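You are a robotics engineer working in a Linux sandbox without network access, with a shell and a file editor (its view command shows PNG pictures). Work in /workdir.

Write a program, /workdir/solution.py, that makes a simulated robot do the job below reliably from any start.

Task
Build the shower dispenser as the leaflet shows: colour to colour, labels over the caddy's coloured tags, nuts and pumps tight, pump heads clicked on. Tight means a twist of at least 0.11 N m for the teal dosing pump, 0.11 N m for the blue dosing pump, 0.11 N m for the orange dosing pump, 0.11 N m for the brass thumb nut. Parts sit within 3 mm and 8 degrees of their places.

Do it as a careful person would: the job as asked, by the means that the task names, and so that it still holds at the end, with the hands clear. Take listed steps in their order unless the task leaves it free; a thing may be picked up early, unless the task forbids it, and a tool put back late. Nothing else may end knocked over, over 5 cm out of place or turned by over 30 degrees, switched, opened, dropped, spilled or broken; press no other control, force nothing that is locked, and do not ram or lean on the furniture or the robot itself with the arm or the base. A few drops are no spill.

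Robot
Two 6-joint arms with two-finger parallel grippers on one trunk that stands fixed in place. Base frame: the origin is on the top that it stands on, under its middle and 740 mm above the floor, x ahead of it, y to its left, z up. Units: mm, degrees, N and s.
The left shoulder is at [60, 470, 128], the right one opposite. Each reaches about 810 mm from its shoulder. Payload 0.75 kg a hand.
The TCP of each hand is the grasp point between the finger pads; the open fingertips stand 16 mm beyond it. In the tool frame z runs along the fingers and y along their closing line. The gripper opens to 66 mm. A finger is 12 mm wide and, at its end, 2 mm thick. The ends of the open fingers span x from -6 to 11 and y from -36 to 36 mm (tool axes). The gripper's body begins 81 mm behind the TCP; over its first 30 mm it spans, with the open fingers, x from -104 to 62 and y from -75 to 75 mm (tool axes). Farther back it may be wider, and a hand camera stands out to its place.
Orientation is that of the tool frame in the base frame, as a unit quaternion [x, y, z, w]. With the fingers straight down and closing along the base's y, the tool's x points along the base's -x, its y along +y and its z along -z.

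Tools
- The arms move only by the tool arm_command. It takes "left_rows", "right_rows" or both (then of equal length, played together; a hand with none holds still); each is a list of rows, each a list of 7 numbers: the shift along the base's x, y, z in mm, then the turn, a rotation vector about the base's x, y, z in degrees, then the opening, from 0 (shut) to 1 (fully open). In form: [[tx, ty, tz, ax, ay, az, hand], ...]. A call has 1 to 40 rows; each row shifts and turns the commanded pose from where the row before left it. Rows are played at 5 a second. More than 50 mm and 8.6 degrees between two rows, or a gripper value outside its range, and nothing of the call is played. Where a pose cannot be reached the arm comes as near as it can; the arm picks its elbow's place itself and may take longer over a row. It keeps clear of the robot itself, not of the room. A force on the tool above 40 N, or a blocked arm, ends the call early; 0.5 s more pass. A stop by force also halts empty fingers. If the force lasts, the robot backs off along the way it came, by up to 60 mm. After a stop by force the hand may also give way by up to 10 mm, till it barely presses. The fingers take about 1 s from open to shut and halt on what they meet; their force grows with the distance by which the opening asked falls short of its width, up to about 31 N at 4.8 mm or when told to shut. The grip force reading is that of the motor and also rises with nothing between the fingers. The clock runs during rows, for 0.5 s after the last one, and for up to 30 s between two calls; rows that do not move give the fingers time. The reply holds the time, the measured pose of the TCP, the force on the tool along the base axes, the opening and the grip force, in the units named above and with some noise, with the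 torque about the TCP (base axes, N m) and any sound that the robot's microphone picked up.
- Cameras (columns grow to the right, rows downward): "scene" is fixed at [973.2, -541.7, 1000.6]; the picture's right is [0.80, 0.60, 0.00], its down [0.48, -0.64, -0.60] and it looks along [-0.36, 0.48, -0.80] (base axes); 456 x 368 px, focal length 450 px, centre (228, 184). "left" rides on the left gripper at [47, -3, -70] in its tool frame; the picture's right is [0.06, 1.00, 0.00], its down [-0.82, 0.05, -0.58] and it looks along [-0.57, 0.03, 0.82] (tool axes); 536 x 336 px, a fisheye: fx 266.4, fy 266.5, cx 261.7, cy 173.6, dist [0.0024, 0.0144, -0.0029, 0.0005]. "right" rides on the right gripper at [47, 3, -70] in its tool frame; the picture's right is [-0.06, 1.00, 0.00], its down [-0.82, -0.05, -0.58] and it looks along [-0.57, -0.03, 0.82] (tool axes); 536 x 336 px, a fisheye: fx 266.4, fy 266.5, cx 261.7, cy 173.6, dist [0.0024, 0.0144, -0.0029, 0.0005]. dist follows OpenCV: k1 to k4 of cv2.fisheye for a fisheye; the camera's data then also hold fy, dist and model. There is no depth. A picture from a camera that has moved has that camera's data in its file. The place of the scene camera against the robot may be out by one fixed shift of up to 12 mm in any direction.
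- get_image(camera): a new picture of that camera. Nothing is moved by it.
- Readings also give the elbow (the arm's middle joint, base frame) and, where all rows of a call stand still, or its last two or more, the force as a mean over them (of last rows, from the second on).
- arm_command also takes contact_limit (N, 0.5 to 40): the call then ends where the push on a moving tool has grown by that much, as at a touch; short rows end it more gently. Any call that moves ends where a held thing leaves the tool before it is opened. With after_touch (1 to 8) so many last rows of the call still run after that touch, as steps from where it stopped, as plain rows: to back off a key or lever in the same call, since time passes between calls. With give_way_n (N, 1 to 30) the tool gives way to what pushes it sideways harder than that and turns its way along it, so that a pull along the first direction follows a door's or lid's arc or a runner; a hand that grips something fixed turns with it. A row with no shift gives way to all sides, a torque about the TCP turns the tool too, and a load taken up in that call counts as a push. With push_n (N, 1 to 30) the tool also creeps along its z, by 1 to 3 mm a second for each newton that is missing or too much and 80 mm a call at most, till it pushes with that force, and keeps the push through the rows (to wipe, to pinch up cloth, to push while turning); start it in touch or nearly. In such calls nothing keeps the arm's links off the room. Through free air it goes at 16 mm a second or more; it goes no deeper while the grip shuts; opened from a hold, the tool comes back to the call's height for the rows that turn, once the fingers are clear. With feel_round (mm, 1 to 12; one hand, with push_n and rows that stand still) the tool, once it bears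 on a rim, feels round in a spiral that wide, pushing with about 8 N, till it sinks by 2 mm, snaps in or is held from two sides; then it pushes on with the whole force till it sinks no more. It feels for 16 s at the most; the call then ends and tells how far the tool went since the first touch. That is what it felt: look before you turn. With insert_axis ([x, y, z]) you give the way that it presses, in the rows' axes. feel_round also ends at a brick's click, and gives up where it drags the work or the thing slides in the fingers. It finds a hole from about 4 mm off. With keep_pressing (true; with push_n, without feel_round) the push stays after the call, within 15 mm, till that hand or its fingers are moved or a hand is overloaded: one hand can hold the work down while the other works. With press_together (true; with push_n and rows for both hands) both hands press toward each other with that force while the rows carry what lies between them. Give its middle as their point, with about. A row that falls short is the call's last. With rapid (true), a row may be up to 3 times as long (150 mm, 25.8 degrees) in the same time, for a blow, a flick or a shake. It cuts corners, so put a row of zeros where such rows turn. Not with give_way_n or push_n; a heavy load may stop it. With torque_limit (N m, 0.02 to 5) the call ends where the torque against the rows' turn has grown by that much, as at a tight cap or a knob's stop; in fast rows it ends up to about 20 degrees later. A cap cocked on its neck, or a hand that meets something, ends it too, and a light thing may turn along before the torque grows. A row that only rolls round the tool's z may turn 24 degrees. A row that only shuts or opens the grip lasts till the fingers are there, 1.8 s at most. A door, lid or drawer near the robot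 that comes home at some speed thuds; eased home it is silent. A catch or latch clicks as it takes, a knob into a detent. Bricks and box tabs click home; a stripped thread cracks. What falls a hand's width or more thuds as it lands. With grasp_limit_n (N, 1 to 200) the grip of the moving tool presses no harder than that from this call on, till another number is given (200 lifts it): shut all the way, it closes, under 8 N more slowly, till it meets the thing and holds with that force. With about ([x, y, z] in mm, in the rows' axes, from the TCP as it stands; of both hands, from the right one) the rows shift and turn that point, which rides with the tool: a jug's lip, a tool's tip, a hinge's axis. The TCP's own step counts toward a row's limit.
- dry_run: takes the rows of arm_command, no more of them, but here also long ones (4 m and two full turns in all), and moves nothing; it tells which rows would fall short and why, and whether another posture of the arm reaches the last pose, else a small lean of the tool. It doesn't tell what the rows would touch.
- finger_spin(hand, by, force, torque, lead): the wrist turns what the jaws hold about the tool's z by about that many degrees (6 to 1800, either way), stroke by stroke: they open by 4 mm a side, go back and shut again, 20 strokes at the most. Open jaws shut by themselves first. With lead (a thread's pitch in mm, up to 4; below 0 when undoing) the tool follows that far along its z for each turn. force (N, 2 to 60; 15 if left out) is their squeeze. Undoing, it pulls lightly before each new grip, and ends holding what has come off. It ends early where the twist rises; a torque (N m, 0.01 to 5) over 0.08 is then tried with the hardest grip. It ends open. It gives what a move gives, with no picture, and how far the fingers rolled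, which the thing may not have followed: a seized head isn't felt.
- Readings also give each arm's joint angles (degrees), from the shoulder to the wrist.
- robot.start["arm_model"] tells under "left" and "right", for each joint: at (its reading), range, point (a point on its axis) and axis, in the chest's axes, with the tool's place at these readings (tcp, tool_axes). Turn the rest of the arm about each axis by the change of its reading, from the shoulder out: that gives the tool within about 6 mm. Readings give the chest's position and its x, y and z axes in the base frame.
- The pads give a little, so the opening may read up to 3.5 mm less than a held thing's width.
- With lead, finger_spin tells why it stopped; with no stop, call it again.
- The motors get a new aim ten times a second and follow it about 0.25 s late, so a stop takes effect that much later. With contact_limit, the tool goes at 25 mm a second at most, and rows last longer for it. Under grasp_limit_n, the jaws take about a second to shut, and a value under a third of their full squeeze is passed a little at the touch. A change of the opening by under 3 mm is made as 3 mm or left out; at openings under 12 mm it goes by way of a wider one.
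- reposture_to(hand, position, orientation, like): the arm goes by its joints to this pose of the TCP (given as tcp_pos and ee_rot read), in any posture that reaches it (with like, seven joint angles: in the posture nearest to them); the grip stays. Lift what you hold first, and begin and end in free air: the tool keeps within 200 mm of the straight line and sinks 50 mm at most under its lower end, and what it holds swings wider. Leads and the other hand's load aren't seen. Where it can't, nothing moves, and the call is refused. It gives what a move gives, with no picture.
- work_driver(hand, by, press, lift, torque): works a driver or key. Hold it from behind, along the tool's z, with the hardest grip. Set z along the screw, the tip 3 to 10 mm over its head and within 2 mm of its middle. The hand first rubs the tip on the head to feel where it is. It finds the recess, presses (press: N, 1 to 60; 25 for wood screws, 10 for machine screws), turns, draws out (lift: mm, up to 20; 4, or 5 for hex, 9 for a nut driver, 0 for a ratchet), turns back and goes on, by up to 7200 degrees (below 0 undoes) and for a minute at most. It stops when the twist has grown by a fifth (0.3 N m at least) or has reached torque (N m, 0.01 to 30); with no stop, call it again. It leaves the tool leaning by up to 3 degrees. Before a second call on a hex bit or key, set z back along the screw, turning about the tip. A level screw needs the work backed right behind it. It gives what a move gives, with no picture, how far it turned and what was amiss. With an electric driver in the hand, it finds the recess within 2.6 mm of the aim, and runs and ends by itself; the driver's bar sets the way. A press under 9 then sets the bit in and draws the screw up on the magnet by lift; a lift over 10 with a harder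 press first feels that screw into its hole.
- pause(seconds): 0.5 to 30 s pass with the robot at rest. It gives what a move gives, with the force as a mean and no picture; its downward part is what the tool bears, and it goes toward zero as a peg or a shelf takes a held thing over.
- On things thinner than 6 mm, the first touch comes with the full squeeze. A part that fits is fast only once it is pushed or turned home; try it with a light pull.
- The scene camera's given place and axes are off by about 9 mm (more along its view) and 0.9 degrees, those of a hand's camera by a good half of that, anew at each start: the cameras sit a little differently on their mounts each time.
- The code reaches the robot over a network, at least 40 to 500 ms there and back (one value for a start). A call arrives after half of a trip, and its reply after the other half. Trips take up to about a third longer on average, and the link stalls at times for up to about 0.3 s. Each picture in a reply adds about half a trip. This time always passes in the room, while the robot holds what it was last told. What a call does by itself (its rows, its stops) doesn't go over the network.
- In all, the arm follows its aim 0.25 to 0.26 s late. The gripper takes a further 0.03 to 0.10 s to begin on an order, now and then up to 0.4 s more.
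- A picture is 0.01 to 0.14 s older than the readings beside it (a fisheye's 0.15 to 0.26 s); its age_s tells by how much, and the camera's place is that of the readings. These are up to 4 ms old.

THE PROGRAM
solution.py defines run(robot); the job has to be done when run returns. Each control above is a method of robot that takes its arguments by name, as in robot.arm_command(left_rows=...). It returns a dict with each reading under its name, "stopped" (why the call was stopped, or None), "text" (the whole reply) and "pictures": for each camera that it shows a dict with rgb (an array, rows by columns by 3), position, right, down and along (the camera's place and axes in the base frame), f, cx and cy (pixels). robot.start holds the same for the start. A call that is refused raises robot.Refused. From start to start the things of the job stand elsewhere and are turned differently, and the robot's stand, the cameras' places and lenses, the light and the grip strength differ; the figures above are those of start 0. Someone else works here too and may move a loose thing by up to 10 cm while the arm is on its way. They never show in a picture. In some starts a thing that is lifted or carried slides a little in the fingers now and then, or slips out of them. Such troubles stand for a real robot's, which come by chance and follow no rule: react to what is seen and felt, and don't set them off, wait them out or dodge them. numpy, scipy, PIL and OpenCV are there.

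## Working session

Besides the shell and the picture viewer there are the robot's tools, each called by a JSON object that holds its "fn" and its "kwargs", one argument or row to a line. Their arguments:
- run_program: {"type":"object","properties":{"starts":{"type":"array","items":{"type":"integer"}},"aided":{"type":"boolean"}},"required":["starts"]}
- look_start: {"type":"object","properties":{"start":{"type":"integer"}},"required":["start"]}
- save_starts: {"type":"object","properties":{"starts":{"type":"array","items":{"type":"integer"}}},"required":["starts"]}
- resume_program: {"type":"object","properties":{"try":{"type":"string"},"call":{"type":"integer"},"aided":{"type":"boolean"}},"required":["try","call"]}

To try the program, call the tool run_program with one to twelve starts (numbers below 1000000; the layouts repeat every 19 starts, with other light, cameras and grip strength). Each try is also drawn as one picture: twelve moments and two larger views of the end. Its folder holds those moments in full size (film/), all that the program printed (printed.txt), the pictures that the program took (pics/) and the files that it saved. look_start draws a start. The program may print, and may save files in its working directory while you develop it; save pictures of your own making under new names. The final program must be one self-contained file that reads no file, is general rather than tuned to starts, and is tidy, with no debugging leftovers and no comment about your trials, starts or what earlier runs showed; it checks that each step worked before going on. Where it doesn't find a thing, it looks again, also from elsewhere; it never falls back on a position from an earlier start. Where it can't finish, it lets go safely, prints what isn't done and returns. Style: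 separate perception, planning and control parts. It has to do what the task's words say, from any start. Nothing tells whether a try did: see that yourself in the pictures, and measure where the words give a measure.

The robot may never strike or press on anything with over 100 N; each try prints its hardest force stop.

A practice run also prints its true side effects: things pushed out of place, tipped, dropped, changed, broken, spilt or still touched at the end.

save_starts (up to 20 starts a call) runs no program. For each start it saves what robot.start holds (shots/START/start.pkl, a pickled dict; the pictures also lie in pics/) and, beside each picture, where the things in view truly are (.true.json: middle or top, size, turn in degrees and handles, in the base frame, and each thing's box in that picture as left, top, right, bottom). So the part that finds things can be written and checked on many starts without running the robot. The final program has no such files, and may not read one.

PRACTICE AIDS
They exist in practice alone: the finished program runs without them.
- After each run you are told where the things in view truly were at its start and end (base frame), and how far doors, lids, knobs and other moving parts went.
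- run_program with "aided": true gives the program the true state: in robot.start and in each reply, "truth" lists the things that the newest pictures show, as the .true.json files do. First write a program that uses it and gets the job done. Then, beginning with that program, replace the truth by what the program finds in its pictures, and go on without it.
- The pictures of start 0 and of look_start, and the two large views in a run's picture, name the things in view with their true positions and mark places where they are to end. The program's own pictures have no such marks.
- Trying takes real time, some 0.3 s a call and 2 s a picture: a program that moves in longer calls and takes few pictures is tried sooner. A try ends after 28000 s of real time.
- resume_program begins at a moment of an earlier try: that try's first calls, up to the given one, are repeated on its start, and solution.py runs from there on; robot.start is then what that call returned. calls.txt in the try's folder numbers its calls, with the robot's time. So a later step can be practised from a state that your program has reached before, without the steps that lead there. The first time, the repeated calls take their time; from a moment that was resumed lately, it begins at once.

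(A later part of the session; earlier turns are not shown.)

```bash
cd /workdir/dev; cat grasp.py plan.py
```

```text
from plan import *
# ======================================================================================
# Planning: grasps and places
# ======================================================================================

STAND_OFF, SET_DOWN_RISE = 55.0, 25.0

# The tool's pose in the part's frame, and the part's width there.
Grasp = collections.namedtuple("Grasp", "G width")
# Who takes a part and how, the opening to come with, and the shifts that draw it clear.
Hold = collections.namedtuple("Hold", "arm grasp opening way_out")


def backed(T, distance):
    return T @ pose(p=-distance * Z)


def grasps(kind, T, floor):
    """(cost, grasp) for the ways in which the fingers can hold a part that lies at T."""
    for grip in kind.grips:
        tool = T @ grip.G
        tilt, roll = math.degrees(math.acos(np.clip(-tool[2, 2], -1, 1))), math.degrees(math.asin(min(abs(tool[2, 1]), 1)))
        if tilt > 75 or roll > 35:
            continue
        back = 0.0
        for frame, lowest, opening in ((grip.G, grip.lowest, grip.width), (tool, floor + 2.5, grip.width + 9)):
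            fingers = moved(frame, finger_spheres(round(opening)))
            back = max(back, (lowest - (fingers[:, 2] - fingers[:, 3]).min()) / max(-frame[2, 2], 0.05))
        if back <= 11:
            yield grip.cost + (tilt / 20) ** 2 + (roll / 10) ** 2 + (back / 6) ** 3, Grasp(backed(grip.G, back), grip.width)


def access(arm, room, T, width):
    """The cost of coming to a grasp, or leaving it, along the fingers, and the opening to do it with."""
    def tightness(opening):
        q = arm.model.rough_joints(T)
        if room.arm_gap(arm.side, q, T, opening) < 0.3:
            return NEVER, opening
        gap = min(room.hand_gap(shifted(backed(T, back), 5 * Z), opening) for back in (0, 15, 35, STAND_OFF))
        return (NEVER if gap < 2 else 3 * max(0.0, min(6.5, (opening - width) / 2 - 1) - gap)), opening

    extra = 0.5 * reach_cost(arm, backed(T, STAND_OFF))
    return cheapest([(extra + cost, min(width + margin, FULL_OPENING)) for cost, margin in ((0, 16), (6, 9))], tightness)


def way_out(arm, room, T, grasp, shape):
    """The cost of drawing a grasped part clear of its surroundings till it can go straight up, and the shifts."""
    load = moved(inv(grasp.G), shape_spheres(shape))

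    def gap(shift):
        return min(room.hand_gap(shifted(T, shift), grasp.width), room.gap(moved(shifted(T, shift), load)))

    def scraping(way):
        corners, start, gone = [np.zeros(3), *way, way[-1] + 100 * Z], gap(np.zeros(3)), 0.0
        for a, b in zip(corners, corners[1:]):
            count = 1 + int(length(b - a) / 12)
            for shift in np.linspace(a, b, count + 1)[1:]:
                gone += length(b - a) / count
                if gap(shift) < min(start + 0.15 * gone, 5) - 1:
                    return NEVER, way
        return 0.5 * max(reach_cost(arm, shifted(T, shift)) for shift in way), way

    behind = azimuth(-T[:3, 2]) if T[2, 2] > -0.98 else azimuth(SHOULDER[arm.side] - T[:3, 3])
    ways = [(0, [22 * Z])] + [(4 + far / 15 + abs(turn) / 30 + 20 / up, [up * Z, up * Z + far * rz(behind + turn) @ X])
                              for far in (35, 70, 110) for turn in (0, -40, 40, -90, 90) for up in (22, 8)]
    return cheapest(ways, scraping)


def best_target(arm, world, part, grasp, targets, rise):
    """The cost of the best of some target poses for a part that is held like this and let down from that
    height, and that pose."""
    room, eye = Room(world.placed(part)), grasp.G @ arm.model.mount()
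    ahead = apply(inv(eye), -rise * Z)
    blind = 40 * bool(upright(targets[0]) and abs(ahead[1]) > 0.62 * ahead[2])
    blind += max(0.0, 42 - np.abs(eye[:2, 3]).max()) / 3 if part.kind is BOTTLE else 0

    def crowding(T):
        tool = T @ grasp.G
        cost = access(arm, room, tool, grasp.width)[0]
        if cost < NEVER:
            gap = min(room.hand_gap(shifted(tool, up * Z), grasp.width) for up in np.linspace(10, rise, 4))
            cost += NEVER if gap < 3 else 2 * max(0.0, 10 - gap)
        return cost, T

    tools = np.array(targets) @ grasp.G
    return cheapest(zip(blind + reach_cost(arm, tools) + 0.5 * reach_cost(arm, pose(p=rise * Z) @ tools), targets), crowding)


def holds(arms, world, part, lift=None, keep_out=(), count=1000):
    """(cost, hold) for the ways to take a part from where it lies, the best first. With lift, it is to go straight
    up by that much."""
    around, with_part = Room([*world.placed(part), *keep_out]), Room([*world.placed(), *keep_out])

    def taking(option):
        arm, grasp = option
        coming, opening = access(arm, with_part, part.T @ grasp.G, grasp.width)
        if lift is None and coming < NEVER:
            leaving, way = way_out(arm, around, part.T @ grasp.G, grasp, part.shape)
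        else:
            leaving, way = 0.5 * reach_cost(arm, shifted(part.T @ grasp.G, (lift or 0) * Z)), [(lift or 0) * Z]
        return coming + leaving, Hold(arm, grasp, opening, way)

    return ranked([(cost + reach_cost(arm, part.T @ grasp.G), (arm, grasp))
                   for cost, grasp in grasps(part.kind, part.T, world.floor(part.heart())) for arm in arms], taking, count)


def plan_transfer(world, part, choices, targets, rise):
    """The best of some holds for taking a part to one of the targets, as (cost, (hold, target))."""
    def placing(hold):
        cost, target = best_target(hold.arm, world, part, hold.grasp, targets, rise)
        return cost, (hold, target)

    return cheapest(choices, placing)


def free_places(world, part, keep_out):
    """Poses in which a part can rest on the bare table, well clear of everything."""
    room, spheres = Room(world.placed(part) + keep_out, -NEVER), shape_spheres(part.shape)
    poses = (world.resting(part.kind, part.kind.rests[0], (x, y), heading) for x in range(300, 601, 50)
             for y in range(-540, 541, 45) if room.gap(np.array([(x, y, 10, 25.0)])) > 20 for heading in range(0, 360, 30))
    return [T for T in poses if room.gap(moved(T, spheres)) > 20 and apply(T, spheres[:, :3])[:, 0].max() < 650]


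def distinct(options, key):
    """Of some (cost, option) pairs, the cheapest for each value of key(option)."""
    return list({key(option): (cost, option) for cost, option in sorted(options, key=lambda pair: -pair[0])}.values())


def plan_staging(arms, world, part, choices, targets, rise, keep_out):
    """The best way to set a part down on the table, so that it can be taken on from there to one of the targets
    with another grasp, as (cost, (hold, resting pose))."""
    places = np.array(free_places(world, part, keep_out))

    def attitude(option):
        return option[0].side, option[1].width, *np.round(5 * (places[0] @ option[1].G)[2, :3])

    def placing(option):
        return best_target(option[0], world, part, option[1], targets, rise)[0], option

    def least(options):
        return np.min([np.full(len(places), NEVER)] + [cost + reach_cost(o[0], places @ o[1].G) for cost, o in options], axis=0)

    def both_ways(k):
        room = Room(world.placed(part) + keep_out + [(part.shape, places[k])])
        onward = cheapest([(cost + reach_cost(arm, places[k] @ grasp.G), (arm, room, places[k] @ grasp.G, grasp.width))
                           for cost, (arm, grasp) in seconds], lambda option: access(*option))[0]
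        cost, plan = plan_transfer(world, part, firsts, [places[k]], SET_DOWN_RISE) if onward < NEVER else (NEVER, None)
        return cost + onward - bound[k], plan

    options = [(cost, (arm, grasp)) for cost, grasp in grasps(part.kind, places[0], 0) for arm in arms]
    firsts = distinct(choices, attitude)
    seconds = distinct(ranked(options if part.kind.period else distinct(options, attitude), placing), attitude)
    bound = least(firsts) + least(seconds)
    far = np.linalg.norm(places[:, :2, 3] - part.T[:2, 3], axis=1)
    return cheapest(sorted(zip(bound + far / 60, range(len(places))))[:80], both_ways)


def alike(T, period):
    """The poses that serve as well as T."""
    return [T @ pose(rz(turn)) for turn in range(0, 360, period or 15)]


def screwing_pose(point, heading):
    return pose(rz(heading) @ ry(180), point)


def screwing_cost(arm, point):
    """The cost of holding the tool straight down at a point, and a little over it."""
    heading = azimuth(point - SHOULDER[arm.side])
    return sum(reach_cost(arm, screwing_pose(point + up * Z, heading)) for up in (0, 18))


def footprint_gaps(T, things):
    """How far each thing is from the footprint of the caddy at T."""
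    base = Shape(5)
    base.boxes = np.array([[0, 0, 0, 133, 39.5, 400, 0]])
    room = Room([(base, T)])
    return [room.distances(apply(t.T, t.shape.points)).min() for t in things]


def working_cost(arms, T):
    """The cost of reaching straight down to every screw and, less needful, to the pump heads, with the caddy at T."""
    def cost(x, height):
        return min(screwing_cost(arm, apply(T, (x, 0, height))) for arm in arms)

    return sum(cost(x, NECK_TOP + 8) for x in SOCKETS + STUDS) + sum(min(cost(x, NECK_TOP + 45), 40) / 2 for x in SOCKETS)


def caddy_places(arms, world):
    """(cost, pose, parts in the way) for places of the caddy at which the arms reach straight down to every screw."""
    fixed = [t for t in [world.leaflet] + world.trays if t.T is not None]
    loose = [t for t in world.things(world.caddy, *fixed) if t.seat is None]
    here, yaw, places = world.caddy.T, azimuth(world.caddy.T[:, 0]), []
    parts_side = np.sign(np.mean([t.T[1, 3] for t in world.pumps + world.heads if t.T is not None]))
    square = 90 + 180 * round((yaw - 90) / 180)
    for x, y, turn in itertools.product(range(330, 451, 8), range(-64, 65, 8), (0, -8, 8, -16, 16)):
        T = pose(rz(square + turn), (x, y, 0))
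        cost = working_cost(arms, T)
        if cost < NEVER:
            gaps = footprint_gaps(T, fixed)
            cost += sum(NEVER if gap < 8 else max(0, 25 - gap) for gap in gaps)
        if cost < NEVER:
            way = [stepped(here, s * step_between(here, T)) for s in (0.33, 0.66)]
            on_the_way = np.min([footprint_gaps(P, fixed + loose) for P in way], axis=0)
            blocking = [t for t, passing, near in zip(loose, on_the_way[len(fixed):], footprint_gaps(T, loose))
                        if passing < 12 or near < 30]
            if on_the_way[:len(fixed)].min(initial=NEVER) > 6:
                cost += 12 * len(blocking) - 0.35 * min(parts_side * y, 36) + 0.15 * abs(square + turn - yaw)
                places.append((cost, T, blocking))
    return sorted(places, key=lambda place: place[0])


def hemmed_in(arms, world, place):
    """The loose parts that will be much harder to take once the caddy stands built at that place."""
    def cost(part, keep_out):
        return min([cost for cost, _ in holds(arms, world, part, None, keep_out, 1)], default=NEVER)

    near = [part for part in world.pumps + world.heads + world.nuts
            if part.T is not None and part.seat is None and footprint_gaps(place, [part])[0] < 150]
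    return [part for part in near if cost(part, world.built_at(place)) > cost(part, ()) + 20]
from eyes import *
# ======================================================================================
# Planning: postures, routes and viewpoints
# ======================================================================================


def reach_cost(arm, T):
    """For a tool pose, or a stack of them: a cost for coming near the ends of the joints' ranges or the stretched
    arm, and for a wrist that is nearly straight or bent back."""
    q = arm.model.rough_joints(T)
    low, high = np.array([-150, -90, 42, -65, 30, -145]), np.array([150, 62, 155, 65, 105, 145])
    strain = np.maximum(np.maximum(low - q, q - high), 0).clip(max=45) @ (1, 1, 0.7, 0.2, 0.6, 0.4)
    return np.where(within_limits(q, 5), strain, NEVER)[()]


def ranked(options, surcharge, count=1000):
    """The best few of some (cost, option) pairs, as (cost, detail), once surcharge(option), which is dear to work
    out, has added its (cost, detail) to them."""
    best = []
    for cost, option in sorted(options, key=lambda pair: pair[0]):
        if cost >= (best[-1][0] if len(best) == count else NEVER):
            break
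        extra, detail = surcharge(option)
        if cost + extra < NEVER:
            best = sorted(best + [(cost + extra, detail)], key=lambda pair: pair[0])[:count]
    return best


def cheapest(options, surcharge):
    return (ranked(options, surcharge, 1) or [(NEVER, None)])[0]


def rises(arm, q):
    """Ways up from a posture, as (cost, waypoints). Where the arm runs out of reach, it leans the tool outward or
    draws it in."""
    T, ways = arm.model.tool(q), [(0, [q])]
    outward = unit((T[:3, 3] - SHOULDER[arm.side]) * (1, 1, 0))
    for give in (np.r_[0, 0, 0, 3 * np.cross(outward, Z)], np.r_[-10 * outward, 0, 0, 0]):
        way, given = [q], 0
        for height in range(30, 241, 30):
            for given in range(given, 16):
                higher = arm.model.rough_joints(stepped(shifted(T, height * Z), given * give))
                if within_limits(higher, 2) and higher[2] > min(q[2], 32) - 3:
                    break
            if not within_limits(higher) or np.abs(higher - way[-1]).max() > 40:
                break
            way = way + [higher]
            if height in (30, 60, 120, 180, 240) and (given or give[3:].any()):
                ways.append((height + 4 * given, way))
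    return ways + [(100 + 9 * angle, [q, q - angle * np.eye(6)[1]]) for angle in (13, 24, 36) if q[1] - angle > -85]


def route(arm, room, goal):
    """Joint waypoints that take the arm, with its load, clear of the room to the goal."""
    def measure(q):
        T = arm.model.tool(q)
        load = room.gap(moved(T @ arm.grip, shape_spheres(arm.load.shape))) if arm.load else room.FAR
        return min(room.arm_gap(arm.side, q, T, max(arm.width, arm.opening)), load), T[:3, 3]

    ends = [measure(arm.q), measure(goal)]

    @functools.lru_cache(None)
    def shortfall(a, b):
        worst = 0.0
        for q in np.linspace(a, b, 2 + int((np.abs(np.subtract(a, b)) / (2, 2, 3, 5, 4, 8)).max())):
            gap, place = measure(q)
            worst = max(worst, min([18] + [g - 1 + 0.15 * length(place - p) for g, p in ends]) - gap)
            if worst > 10:
                return NEVER
        return worst

    def danger(way):
        worst = 0.0
        for a, b in zip(way, way[1:]):
            worst = max(worst, shortfall(tuple(a), tuple(b)) if worst < NEVER else worst)
        return 60 * worst, way[1:]

    ups, downs = rises(arm, arm.q), rises(arm, goal)
    _, way = cheapest([(c + d, up + down[::-1]) for c, up in ups for d, down in downs], danger)
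    if way is None:
        raise Setback(f"no clear way for the {arm.side} arm")
    return way


def looking_at(arm, target, distance, outward, sideways, roll, aside=0.0):
    """The tool's pose, with these leans (away from the shoulder, and across) and this roll, in which the camera
    sees a target just over the fingertips, or that many degrees to the side."""
    R = rz(azimuth(target - SHOULDER[arm.side])) @ ry(-outward) @ rx(sideways) @ ry(180) @ rz(roll)
    return pose(R, target - R @ apply(arm.model.mount(), distance * unit(ry(aside) @ (0, -0.27, 1))))


def best_stand(arm, room, options):
    """The best of some (cost, tool pose) pairs that is clear of the room, as (cost, joint angles)."""
    def crowding(T):
        q = arm.model.rough_joints(T)
        return (0 if q[4] > 0 and room.arm_gap(arm.side, q, T, FULL_OPENING) > 20 else NEVER), q

    return cheapest([(cost + 0.3 * reach_cost(arm, T), T) for cost, T in options], crowding)


def viewpoint(arm, room, target, distance, outward, sideways, roll):
    """Joint angles from which the camera sees a target as nearly as may be in the wanted way; None if there are none."""
    return best_stand(arm, room, [(abs(more) + farther / 3, looking_at(arm, target, distance + farther, outward + more, sideways, roll))
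                                  for more in (0, 8, 16, 24, 34, 45, -10, -20) for farther in (0, 40, 90)])[1]


def vantage(arms, world, subject, target, direction, distance):
    """An arm and joint angles from which its camera has a free sight of a target on the subject, from about this
    direction. None if there are none."""
    room, others, best = Room(world.placed()), world.placed(subject), (NEVER, None, None)
    near = [(shape, inv(T)) for shape, T in others if length(apply(T, shape.middle) - target) < shape.radius + distance]
    points = target + 12 * np.array([X, -X, Y, -Y, Z])
    for arm in arms:
        options = []
        for posture in itertools.product((-15, 0, 15, 30, 50), range(-40, 41, 20), range(-150, 151, 30), (-35, 0, 35)):
            T = looking_at(arm, target, distance, *posture)
            eye = apply(T, arm.model.mount()[:3, 3])
            off = angle_between(eye - target, direction)
            if off < 50 and reach_cost(arm, T) < NEVER:
                hidden = sum(shape.hides(apply(back, eye), apply(back, points)).sum() for shape, back in near)
                options.append((off + 0.1 * abs(posture[3]) + 12 * hidden, T))
        best = min(best, (*best_stand(arm, room, options), arm), key=lambda option: option[0])
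    return None if best[0] == NEVER else (best[2], best[1])


def lookouts(arm, world, view, hover, points):
    """A few tool poses near the hover from which the camera, past fingers and load, sees most of what lies round
    these points of the caddy."""
    whole, room = world.assembly(), Room(world.placed(arm.load))
    load = [(arm.load.shape, inv(arm.model.mount()) @ arm.grip)]
    worth = sum(np.exp(-np.linalg.norm(whole.points - point, axis=1) / 25) + 0.03 for point in points)

    def crowding(T):
        gap = min(room.hand_gap(T, arm.width), room.gap(moved(T @ arm.grip, shape_spheres(arm.load.shape))))
        return (0 if gap > 7 else NEVER), T

    options = []
    for far, heading, up in itertools.product((20, 40, 60), range(0, 360, 30), (0, 25, 50)):
        T = shifted(hover, far * rz(heading) @ X + up * Z)
        if reach_cost(arm, T) < NEVER:
            index = visible_edges(view, whole, inv(T @ arm.model.mount()) @ world.caddy.T, load)[0]
            options.append((math.hypot(far, up) / 50 + reach_cost(arm, T) / 40 - math.log(worth[index].sum() + 0.01), T))
    return [T for _, T in ranked(options, crowding, 3)]
```

```bash
cd /workdir/dev; cat eyes.py
```

```text
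from calib import *
# ======================================================================================
# Perception: finding things
# ======================================================================================

CELL = 4.0
TABLE = np.stack(np.meshgrid(np.arange(200, 800, CELL), np.arange(-720, 720, CELL), indexing="ij"), -1)


def in_the_way(view, others, point, radius):
    """Those of the placed shapes that may hide something within radius of the point, in the camera's frame."""
    back = inv(view.camera)
    ray, near = apply(back, point), []
    for shape, T in others:
        middle = apply(back @ T, shape.middle)
        if length(middle - ray * np.clip(middle @ ray / (ray @ ray), 0, 1)) < shape.radius + radius:
            near.append((shape, back @ T))
    return near


def in_plain_sight(view, points, others):
    seen = view.sees(view.pixels_of(points))
    local = apply(inv(view.camera), points)
    for shape, T in in_the_way(view, others, points.mean(0), np.ptp(points, axis=0).max()):
        seen &= ~shape.hides(inv(T)[:3, 3], apply(inv(T), local))
    return seen


def best_views(views, point, radius, others, count):
    """The views that show most of what lies round a point, and show it largest."""
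    points = point + radius * np.array([(0, 0, 0), X, -X, Y, -Y, 0.5 * Z])
    worth = [in_plain_sight(v, points, others).mean() ** 2 * v.focal[0] / (length(v.camera[:3, 3] - point) + 150)
             for v in views]
    return [views[k] for k in np.argsort(worth)[::-1][:count] if worth[k] > 0]


def search(views, shape, poses, shifts, step, others):
    """The best of the poses, each moved by each shift, with its agreement with the pictures (up to 1)."""
    total, count = np.zeros((2, len(poses), len(shifts)))
    for view in views:
        back = inv(view.camera)
        hiding = in_the_way(view, others, apply(poses[0], shape.middle), shape.radius)
        for k, T in enumerate(poses):
            t, c = match_shifts(view, shape, back @ T, shifts @ back[:3, :3].T, step, hiding)
            total[k] += t
            count[k] += c
    scores = total / (count + 0.25)
    k, j = np.unravel_index(scores.argmax(), scores.shape)
    return shifted(poses[k], shifts[j]), scores[k, j]


def level_shifts(reach, step):
    return np.array([(a, b, 0) for a in grid(reach, step) for b in grid(reach, step)])


def turn_step(shape, step):
    return math.degrees(1.5 * step / shape.radius)


def turned(T, yaw, pivot):
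    """A pose turned about the upright through a point of its own."""
    return pose(rz(yaw) @ T[:3, :3], apply(T, pivot)) @ pose(p=-pivot)


def narrow(views, shape, T, reach, turn, others):
    """Searches round a pose on the level, in ever finer steps."""
    step = max(reach / 6, 1.5)
    while True:
        poses = [turned(T, yaw, shape.middle) for yaw in grid(turn, turn_step(shape, step))]
        T, score = search(views, shape, poses, level_shifts(reach, step), step, others)
        if step <= 2.5:
            return T, score
        reach, turn, step = 1.2 * step, min(turn, turn_step(shape, step)), step / 2.5


def sightings(views, shape, T, sigma, slack, others, good=0.45):
    """Fits the shape, which is within slack of the pose T, to each picture that shows enough of it."""
    found = []
    for view in views:
        middle = apply(T, shape.middle)
        spread = np.clip(slack * view.focal[0] / length(view.camera[:3, 3] - middle), 1.5, 7)
        seen = sight(view, shape, inv(view.camera) @ T, sigma, spread, in_the_way(view, others, middle, shape.radius))
        if seen and seen.quality > good and seen.count >= 20:
            found.append(seen)
    return found


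def rest_sigma(kind, T):
    """How far a resting thing's pose may be from a guess, as a twist in its own frame."""
    if not upright(T) or kind is BAR:
        return np.r_[np.abs(T[:3, :3].T) @ (5, 5, 2), (3, 1, 3) if kind is BAR else (6, 6, 1)]
    return np.array([5, 5, 0.7, 0.3, 0.3, 6 if kind.period else 0.1])


def open_table(view, others, height):
    """Where over the table, at that height, none of the placed shapes stands in the camera's way."""
    mask, eye = np.ones(TABLE.shape[:2], np.uint8), view.camera[:3, 3]
    for corners in (apply(T, outline) for shape, T in others for outline in shape.outlines):
        if corners[:, 2].max() > height + 10:
            rays = np.c_[corners[:, :2], corners[:, 2].clip(height, eye[2] - 20)] - eye
            shadow = eye[:2] + rays[:, :2] * (height - eye[2]) / rays[:, 2:]
            cells = np.round((shadow - TABLE[0, 0]) / CELL).astype(np.int32)
            cv2.fillConvexPoly(mask, cv2.convexHull(cells[:, ::-1].copy()), 0)
    return mask


def spots(views, thing, others):
    """Places on the table that stand out in a part's colour, the most striking first."""
    points = np.dstack([TABLE, np.full(TABLE.shape[:2], thing.kind.rests[0].height + 2.0)]).astype(np.float32)
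    size, total, count = thing.kind.bulk / 6, 0.0, 0.0
    for view in views:
        local = apply(inv(view.camera), points).astype(np.float32)
        pixels = view.project(local)
        seen = view.sees(pixels).astype(np.float32)
        level = seen * sample(cv2.GaussianBlur(view.painted(thing.paint), (0, 0), 1), pixels)
        near, wide = (cv2.GaussianBlur(level, (0, 0), s) / (cv2.GaussianBlur(seen, (0, 0), s) + 0.01)
                      for s in (size, 4 * size))
        weight = seen * np.minimum(view.focal[0] / np.linalg.norm(local, axis=2), 1) ** 2
        weight *= open_table(view, others, points[0, 0, 2])
        total, count = total + weight * np.sqrt(np.maximum(near - wide, 0)), count + weight
    score = cv2.GaussianBlur((total / (count + 0.1)).astype(np.float32), (0, 0), 1)
    peaks = np.argwhere((score == cv2.dilate(score, np.ones((9, 9)))) & (score > 0.15))
    return [points[i, j].astype(float) for i, j in sorted(peaks, key=lambda p: -score[tuple(p)])]


def face_picture(view, T, middle, width, height, others):
    """An upright patch that faces the -y of the pose T, as a view shows it: its colours, where it is in plain sight,
    and the view's pixels to the millimetre across it."""
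    points = apply(T, np.stack(np.meshgrid(grid(width / 2, 1.5), [0], grid(height / 2, 1.5)), -1)[0] + middle)
    ray = view.camera[:3, 3] - apply(T, middle)
    facing = -unit(ray) @ T[:3, 1]
    seen = np.zeros(points.shape[:2], bool)
    if facing > 0.15:
        seen = in_plain_sight(view, points.reshape(-1, 3), others).reshape(seen.shape)
    return sample(view.rgb, view.pixels_of(points)), seen, facing * view.focal[0] / length(ray)


def print_evidence(colours, seen, resolution):
    """How strongly a face's picture shows print (above 0) or a plain surface (below 0)."""
    mask = cv2.erode(seen.astype(np.uint8), np.ones((5, 5), np.uint8)).astype(np.float32)
    if mask.mean() < 0.4:
        return 0.0
    fine, coarse = (cv2.GaussianBlur(np.log(colours + 12) * mask[..., None], (0, 0), s)
                    / (cv2.GaussianBlur(mask, (0, 0), s)[..., None] + 1e-6) for s in (1, 4))
    detail = np.percentile(np.abs(fine - coarse)[mask > 0].max(1), 70)
    return float(np.clip(3 * math.log(detail / 0.055 + 1e-6), -2, 2)) * min(1.0, resolution / 0.3)


class Eyes:
    """Takes pictures, keeps the models of arms and cameras true, and tells the world where things are."""

    def __init__(self, robot, world, arms):
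        self.robot, self.world, self.arms = robot, world, arms
        self.scene = SceneModel()
        self.groups = []

    def view(self, picture, arm=None):
        view = View(picture)
        view.model = arm.model if arm else self.scene
        if arm:
            view.joints = (arm.q + joints_near(arm.side, view.given @ inv(arm.model.given_mount), arm.q)) / 2
            view.weight, view.opening = weight_torques(arm.side, view.joints), arm.width
        else:
            view.doubt = (2.0, 0.1)
        self.place(view)
        return view

    def take(self, arm=None):
        time.sleep(0.2)
        name = arm.side if arm else "scene"
        return self.view(self.robot.get_image(camera=name)["pictures"][name], arm)

    def place(self, view):
        """Sets a view's camera by its model, and blanks out the hand's own fingers."""
        view.camera = view.model.camera(view)
        if view.model is not self.scene:
            view.fingers = finger_shape(round(view.opening, 1))
            view.blank(apply(inv(view.model.mount()), np.array(view.fingers.outlines)))

    def recalibrate(self, views):
        poses = calibrate([arm.model for arm in self.arms] + [self.scene], self.groups)
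        self.groups = [(T, sigma, seen) for T, (_, sigma, seen) in zip(poses, self.groups)]
        for view in views:
            self.place(view)
        return poses

    def learn_fingers(self, views):
        """Finds where each hand's camera sits against its fingers."""
        shifts = np.array(list(itertools.product(grid(12, 2), grid(12, 2), grid(15, 3))))
        for arm in self.arms:
            found, guess = [], inv(arm.model.mount())
            for view in (v.unblanked() for v in views if v.model is arm.model and len(found) < 4):
                scores = match_shifts(view, view.fingers, guess, shifts @ guess[:3, :3].T, 2)[0]
                start = guess @ pose(p=shifts[scores.argmax()])
                seen = sight(view, view.fingers, guess, (8, 8, 12, 0.5, 0.5, 0.8), 5, start=start)
                found += [seen] if seen and seen.quality > 0.7 else []
            self.groups.append((None, np.ones(6), found))
        self.recalibrate(views)

    def learn_arms(self, views):
        """Calibrates arms and cameras on pictures of the caddy, which stands on the table."""
        caddy, found = self.world.caddy, {}
        self.groups.append(None)
        for reach, view in itertools.product((45, 8), views):
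            if best_views([view], caddy.heart(), 60, [], 1):
                T, _ = narrow([view], caddy.shape, caddy.T, reach, reach / 4.5, [])
                seen = sightings([view], caddy.shape, T, (8, 8, 12, 4, 4, 4), 8 if reach > 10 else 3, [], 0.55)
                if seen and seen[0].count > 80:
                    found[id(view)] = seen[0]
                    self.groups[-1] = (caddy.T, np.array([30, 30, 0.1, 0.02, 0.02, 5]), list(found.values()))
                    caddy.T = levelled(self.recalibrate(views)[-1])
        if not found:
            self.groups.pop()
        return {arm.side: sum(s.view.model is arm.model and s.misfit < 6 for s in found.values()) for arm in self.arms}

    def learn_from_parts(self, views):
        """Carries the calibration on over the table, with the things that were found there."""
        found = [t for t in self.world.things(self.world.caddy, self.world.leaflet) if t.seen]
        self.groups += [(t.T, rest_sigma(t.kind, t.T) * (3, 3, 1, 1, 1, 1) if upright(t.T) else rest_sigma(t.kind, t.T), t.seen)
                        for t in found]
        for thing, T in zip([self.world.caddy] + found, self.recalibrate(views)[-len(found) - 1:]):
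            thing.T = T

    def fit(self, thing, T, views, slack=3.0):
        """Fits a loose thing near the pose T: its pose, the sightings, and how well the pictures bear it out."""
        others, sigma = self.world.placed(thing), rest_sigma(thing.kind, T)
        views = best_views(views, apply(T, thing.kind.heart), thing.kind.bulk, others, 5)
        guess, seen = T, []
        for width in (slack, 1.0):
            seen = sightings(views, thing.shape, T, sigma, width, others)
            T = fuse(guess, sigma, seen)
        proof = search(views[:3], thing.shape, [T], np.zeros((1, 3)), 1.5, others)[1] if seen else 0.0
        return T, seen, proof

    def leads(self, thing, views, seeds, reach):
        """The best fit of a loose thing round each promising seed, in any way that it can lie."""
        kind, others = thing.kind, self.world.placed(thing)
        step, rough, fits = min(reach / 2.6, 0.25 * kind.bulk + 2.5, 14), [], []
        for seed in seeds:
            heart = apply(self.world.resting(kind, kind.rests[0], seed, 0), kind.heart)
            near = best_views(views, heart, max(reach / 2, kind.bulk), others, 3)
            for rest in kind.rests if near else ():
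                headings = np.linspace(0, rest.period, 1 + int(rest.period / turn_step(thing.shape, step)), endpoint=False)
                poses = [self.world.resting(kind, rest, seed, heading) for heading in headings]
                T, score = search(near, thing.shape, poses, level_shifts(reach, step), step, others)
                rough.append((score * rest.odds, T, near, rest))
        rough.sort(key=lambda lead: -lead[0])
        for _, T, near, rest in (lead for lead in rough[:7] if lead[0] > 0.5 * rough[0][0]):
            T, _ = narrow(near, thing.shape, T, 1.2 * step, turn_step(thing.shape, step), others)
            T, seen, proof = self.fit(thing, T, views)
            fits.append((proof * rest.odds, T, seen))
        return fits

    def find(self, things, views, seeds=None, reach=None):
        """Searches the pictures for loose things, round the seeds or wherever their colours show, and gives each
        place to the thing that fits it best. Things that are not found are left without a pose."""
        fits = []
        for thing in things:
            thing.T, thing.proof = None, 0.0
        for thing in things:
            starts = seeds
            if seeds is None:
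                starts = spots(views, thing, self.world.placed())
                starts = [p for p in starts if not self.world.taken(p, 0.4 * thing.kind.bulk)][:7]
                if self.world.bar.seat is not None:
                    starts += [apply(self.world.bar.T, (x, y, 15)) for x in grid(120, 20) for y in (-9, 9)]
            fits += [(*fit, thing) for fit in self.leads(thing, views, starts, reach or 0.9 * thing.kind.bulk)]
        for proof, T, seen, thing in sorted(fits, key=lambda fit: -fit[0]):
            heart = apply(T, thing.kind.heart)
            if thing.T is None and proof > 0.2 and not (thing.kind in PART_KINDS and self.world.taken(heart, 0.4 * thing.kind.bulk)):
                thing.T, thing.seen, thing.proof = T, seen, proof

    def read_tags(self, views):
        """Turns the caddy's frame so that the tags are on its -y, and notes each colour's socket, if they show."""
        world, options = self.world, []
        for T in (world.caddy.T, world.caddy.T @ pose(rz(180))):
            levels = []
            for x in SOCKETS:
                faces = [face_picture(view, T, TAG + x * X, 34, 8, world.placed(world.caddy)) for view in views]
                colours = np.concatenate([colours[seen] for colours, seen, _ in faces])
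                weights = np.concatenate([np.full(seen.sum(), resolution ** 2) for _, seen, resolution in faces])
                levels.append({c: paintness(c, colours) @ weights / (weights.sum() + 5) for c in COLOURS})
            options += [([level[c] for level, c in zip(levels, order)], T, order) for order in itertools.permutations(COLOURS)]
        options.sort(key=lambda option: -sum(option[0]))
        levels, T, order = options[0]
        if min(levels) > 0.12 and sum(levels) - sum(options[1][0]) > 0.3:
            world.caddy.T, world.socket = T, dict(zip(order, SOCKETS))

    def label_evidence(self, bottle, T, views):
        others = self.world.placed(bottle)
        return sum(print_evidence(*face_picture(view, T, LABEL, 26, 72, others)) for view in views)

    def read_label(self, bottle, views):
        """Turns a bottle's frame so that its label is on its -y. Returns the poses of the faces that are in doubt."""
        faces = [bottle.T @ pose(rz(90 * k)) for k in range(4)]
        evidence = np.array([self.label_evidence(bottle, T, views) for T in faces])
        order = np.argsort(-evidence)
        bottle.T = faces[order[0]]
        doubtful = [faces[k] for k in order if evidence[k] > evidence[order[0]] - 1.6]
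        return doubtful if len(doubtful) > 1 else []

    def refit(self, thing, shape, guess, sigma, views, reach, turn):
        """The pose of a shape that has moved by no more than reach and turn from a guess, and its proof."""
        others = self.world.placed(thing, *(self.world.fitted() if thing is self.world.caddy else ()))
        T, _ = narrow(views, shape, guess, reach, turn, others)
        guess = guess if reach < 10 else T
        for slack in (2.5, 1.0):
            seen = sightings(views, shape, T, sigma, slack, others)
            T = fuse(guess, sigma, seen)
        self.proof = search(views, shape, [T], np.zeros((1, 3)), 1.5, others)[1] if seen else 0.0  #D
        return T, search(views, shape, [T], np.zeros((1, 3)), 1.5, others)[1] if seen else 0.0

    def check(self, thing, views, least=0.25):
        """Whether a loose thing is still where it was thought to be; its pose is set to what these views show."""
        turn = math.degrees(8 / thing.shape.radius) if thing.kind.period or not upright(thing.T) else 0
        T, proof = self.refit(thing, thing.shape, thing.T, rest_sigma(thing.kind, thing.T), views, 8, turn)
        if proof > least:
            thing.T = T
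        return proof > least

    def check_fitted(self, part, views):
        """Whether a part is still upright near its place on the caddy; its pose is set to what these views show."""
        T, proof = self.refit(part, part.shape, part.T, (3, 3, 1.5, 0.3, 0.3, 4 if part.kind.period else 0.1), views, 8, 0)
        if proof > 0.25:
            part.T = pose(rz(azimuth(T[:, 0])), T[:3, 3])
        return proof > 0.25

    def check_caddy(self, views, reaches=(8,)):
        """Follows the caddy, with all that is fitted to it, in case it has been shifted; tells whether it shows."""
        world, whole = self.world, self.world.assembly()
        fits = [self.refit(world.caddy, whole, levelled(world.caddy.T), (6, 6, 1.2, 0.2, 0.2, 3), views, reach, reach / 3)
                for reach in reaches]
        T, proof = max(fits, key=lambda fit: fit[1])
        self.proof = proof  #D
        if proof > 0.22:
            world.put_caddy(T)
        return proof > 0.22

    def anchor(self, views):
        """Sets each view's camera by the caddy in its picture, so that parts can be measured against the caddy."""
        world, whole = self.world, self.world.assembly()
        for view in views:
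            for seen in sightings([view], whole, world.caddy.T, (2, 2, 2, 0.4, 0.4, 0.4), 2.5,
                                  world.placed(world.caddy, *world.fitted())):
                view.camera = world.caddy.T @ inv(seen.fitted)

    def measure(self, part, views):
        """The pose of a part that was put on the caddy about as part.T, but may be higher, lower or askew; None if
        it is not there."""
        others, fits = self.world.placed(part), []
        shifts = np.array(list(itertools.product(grid(4.5, 1.5), grid(4.5, 1.5), np.arange(-7.5, 22, 1.5))))
        leans = [ry(4), ry(-4)] if part.kind is BAR else [rot(11 * rz(heading) @ X) for heading in range(0, 360, 45)]
        for turns, odds in (([rz(yaw) for yaw in ((0, -12, 12) if part.kind is HEAD else (0,))], 1.0), (leans, 0.85)):
            T = guess = search(views, part.shape, [part.T @ pose(R) for R in turns], shifts, 1.5, others)[0]
            sigma = (3, 3, 3, 4, 4, 8 if part.kind.period else 0.1)
            for slack in (2.5, 1.0):
                seen = sightings(views, part.shape, T, sigma, slack, others)
                T = fuse(guess, sigma, seen)
            fits += [(odds * search(views, part.shape, [T], np.zeros((1, 3)), 1.5, others)[1], T)] if seen else []
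        proof, T = max(fits + [(0.22, None)], key=lambda fit: fit[0])
        self.proof = proof  #D
        return T

    def check_load(self, arm, view, trust=1.0):
        """Whether the hand's camera sees its load. arm.grip is set to how the load lies in the fingers, unless the old
        one, with that much trust, fits as well. A tilt hardly shows, so a part that stood upright is taken to have
        kept its attitude unless it has plainly slid."""
        part, tool, bare = arm.load, inv(arm.model.mount()), view.unblanked()
        fingers, pads = [(view.fingers, tool)], pose(p=(PAD_MIDDLE, 0, 5))

        def scores(T, shifts):
            total, count = match_shifts(bare, part.shape, T, shifts, 1.5, fingers)
            return total / (count + 0.1)

        def fitted(grip, reach, swing, pitch):
            sigma = spread_about(inv(grip) @ pads, (4, 0.5, 4, 0.25, pitch, 1.5 if pitch > 1 else 0.25))
            sigma += np.diag([0, 0, 0, 0, 0, 1.5 ** 2])
            shifts = np.array([(a, 0, b) for a in grid(reach, 1.5) for b in grid(reach, 1.5)]) @ tool[:3, :3].T
            poses = [tool @ pads @ pose(ry(a)) @ inv(pads) @ grip for a in grid(swing, turn_step(part.shape, 2))]
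            rough = np.array([scores(T, shifts) for T in poses])
            k, j = np.unravel_index(rough.argmax(), rough.shape)
            start = shifted(poses[k], shifts[j])
            seen = sight(bare, part.shape, start if reach > 10 else tool @ grip, sigma, 5, fingers, start)
            if seen is None:
                return 0.0, None
            return scores(seen.fitted, np.zeros((1, 3)))[0] * min(1.0, seen.quality / 0.6), inv(tool) @ seen.fitted

        proof, grip = fitted(arm.taken.grip, 4.5, *((0, 0.25) if arm.taken.level else (6, 6)))
        kept = trust * scores(tool @ arm.grip, np.zeros((1, 3)))[0]
        self.proof = (proof, kept)  #D
        if max(proof, kept) < 0.5:
            slid, elsewhere = fitted(arm.taken.grip, 15, 36, 6)
            self.proof += (slid,)  #D
            if 0.68 * slid > max(proof, kept, 0.18):
                proof, grip, arm.taken = slid, elsewhere, arm.taken._replace(grip=elsewhere, level=False)
                note("SLID", self.proof)  #D
        if proof > max(kept, 0.18):
            arm.grip = grip
        part.T = arm.tool() @ arm.grip
        return max(proof, kept) > 0.18
```

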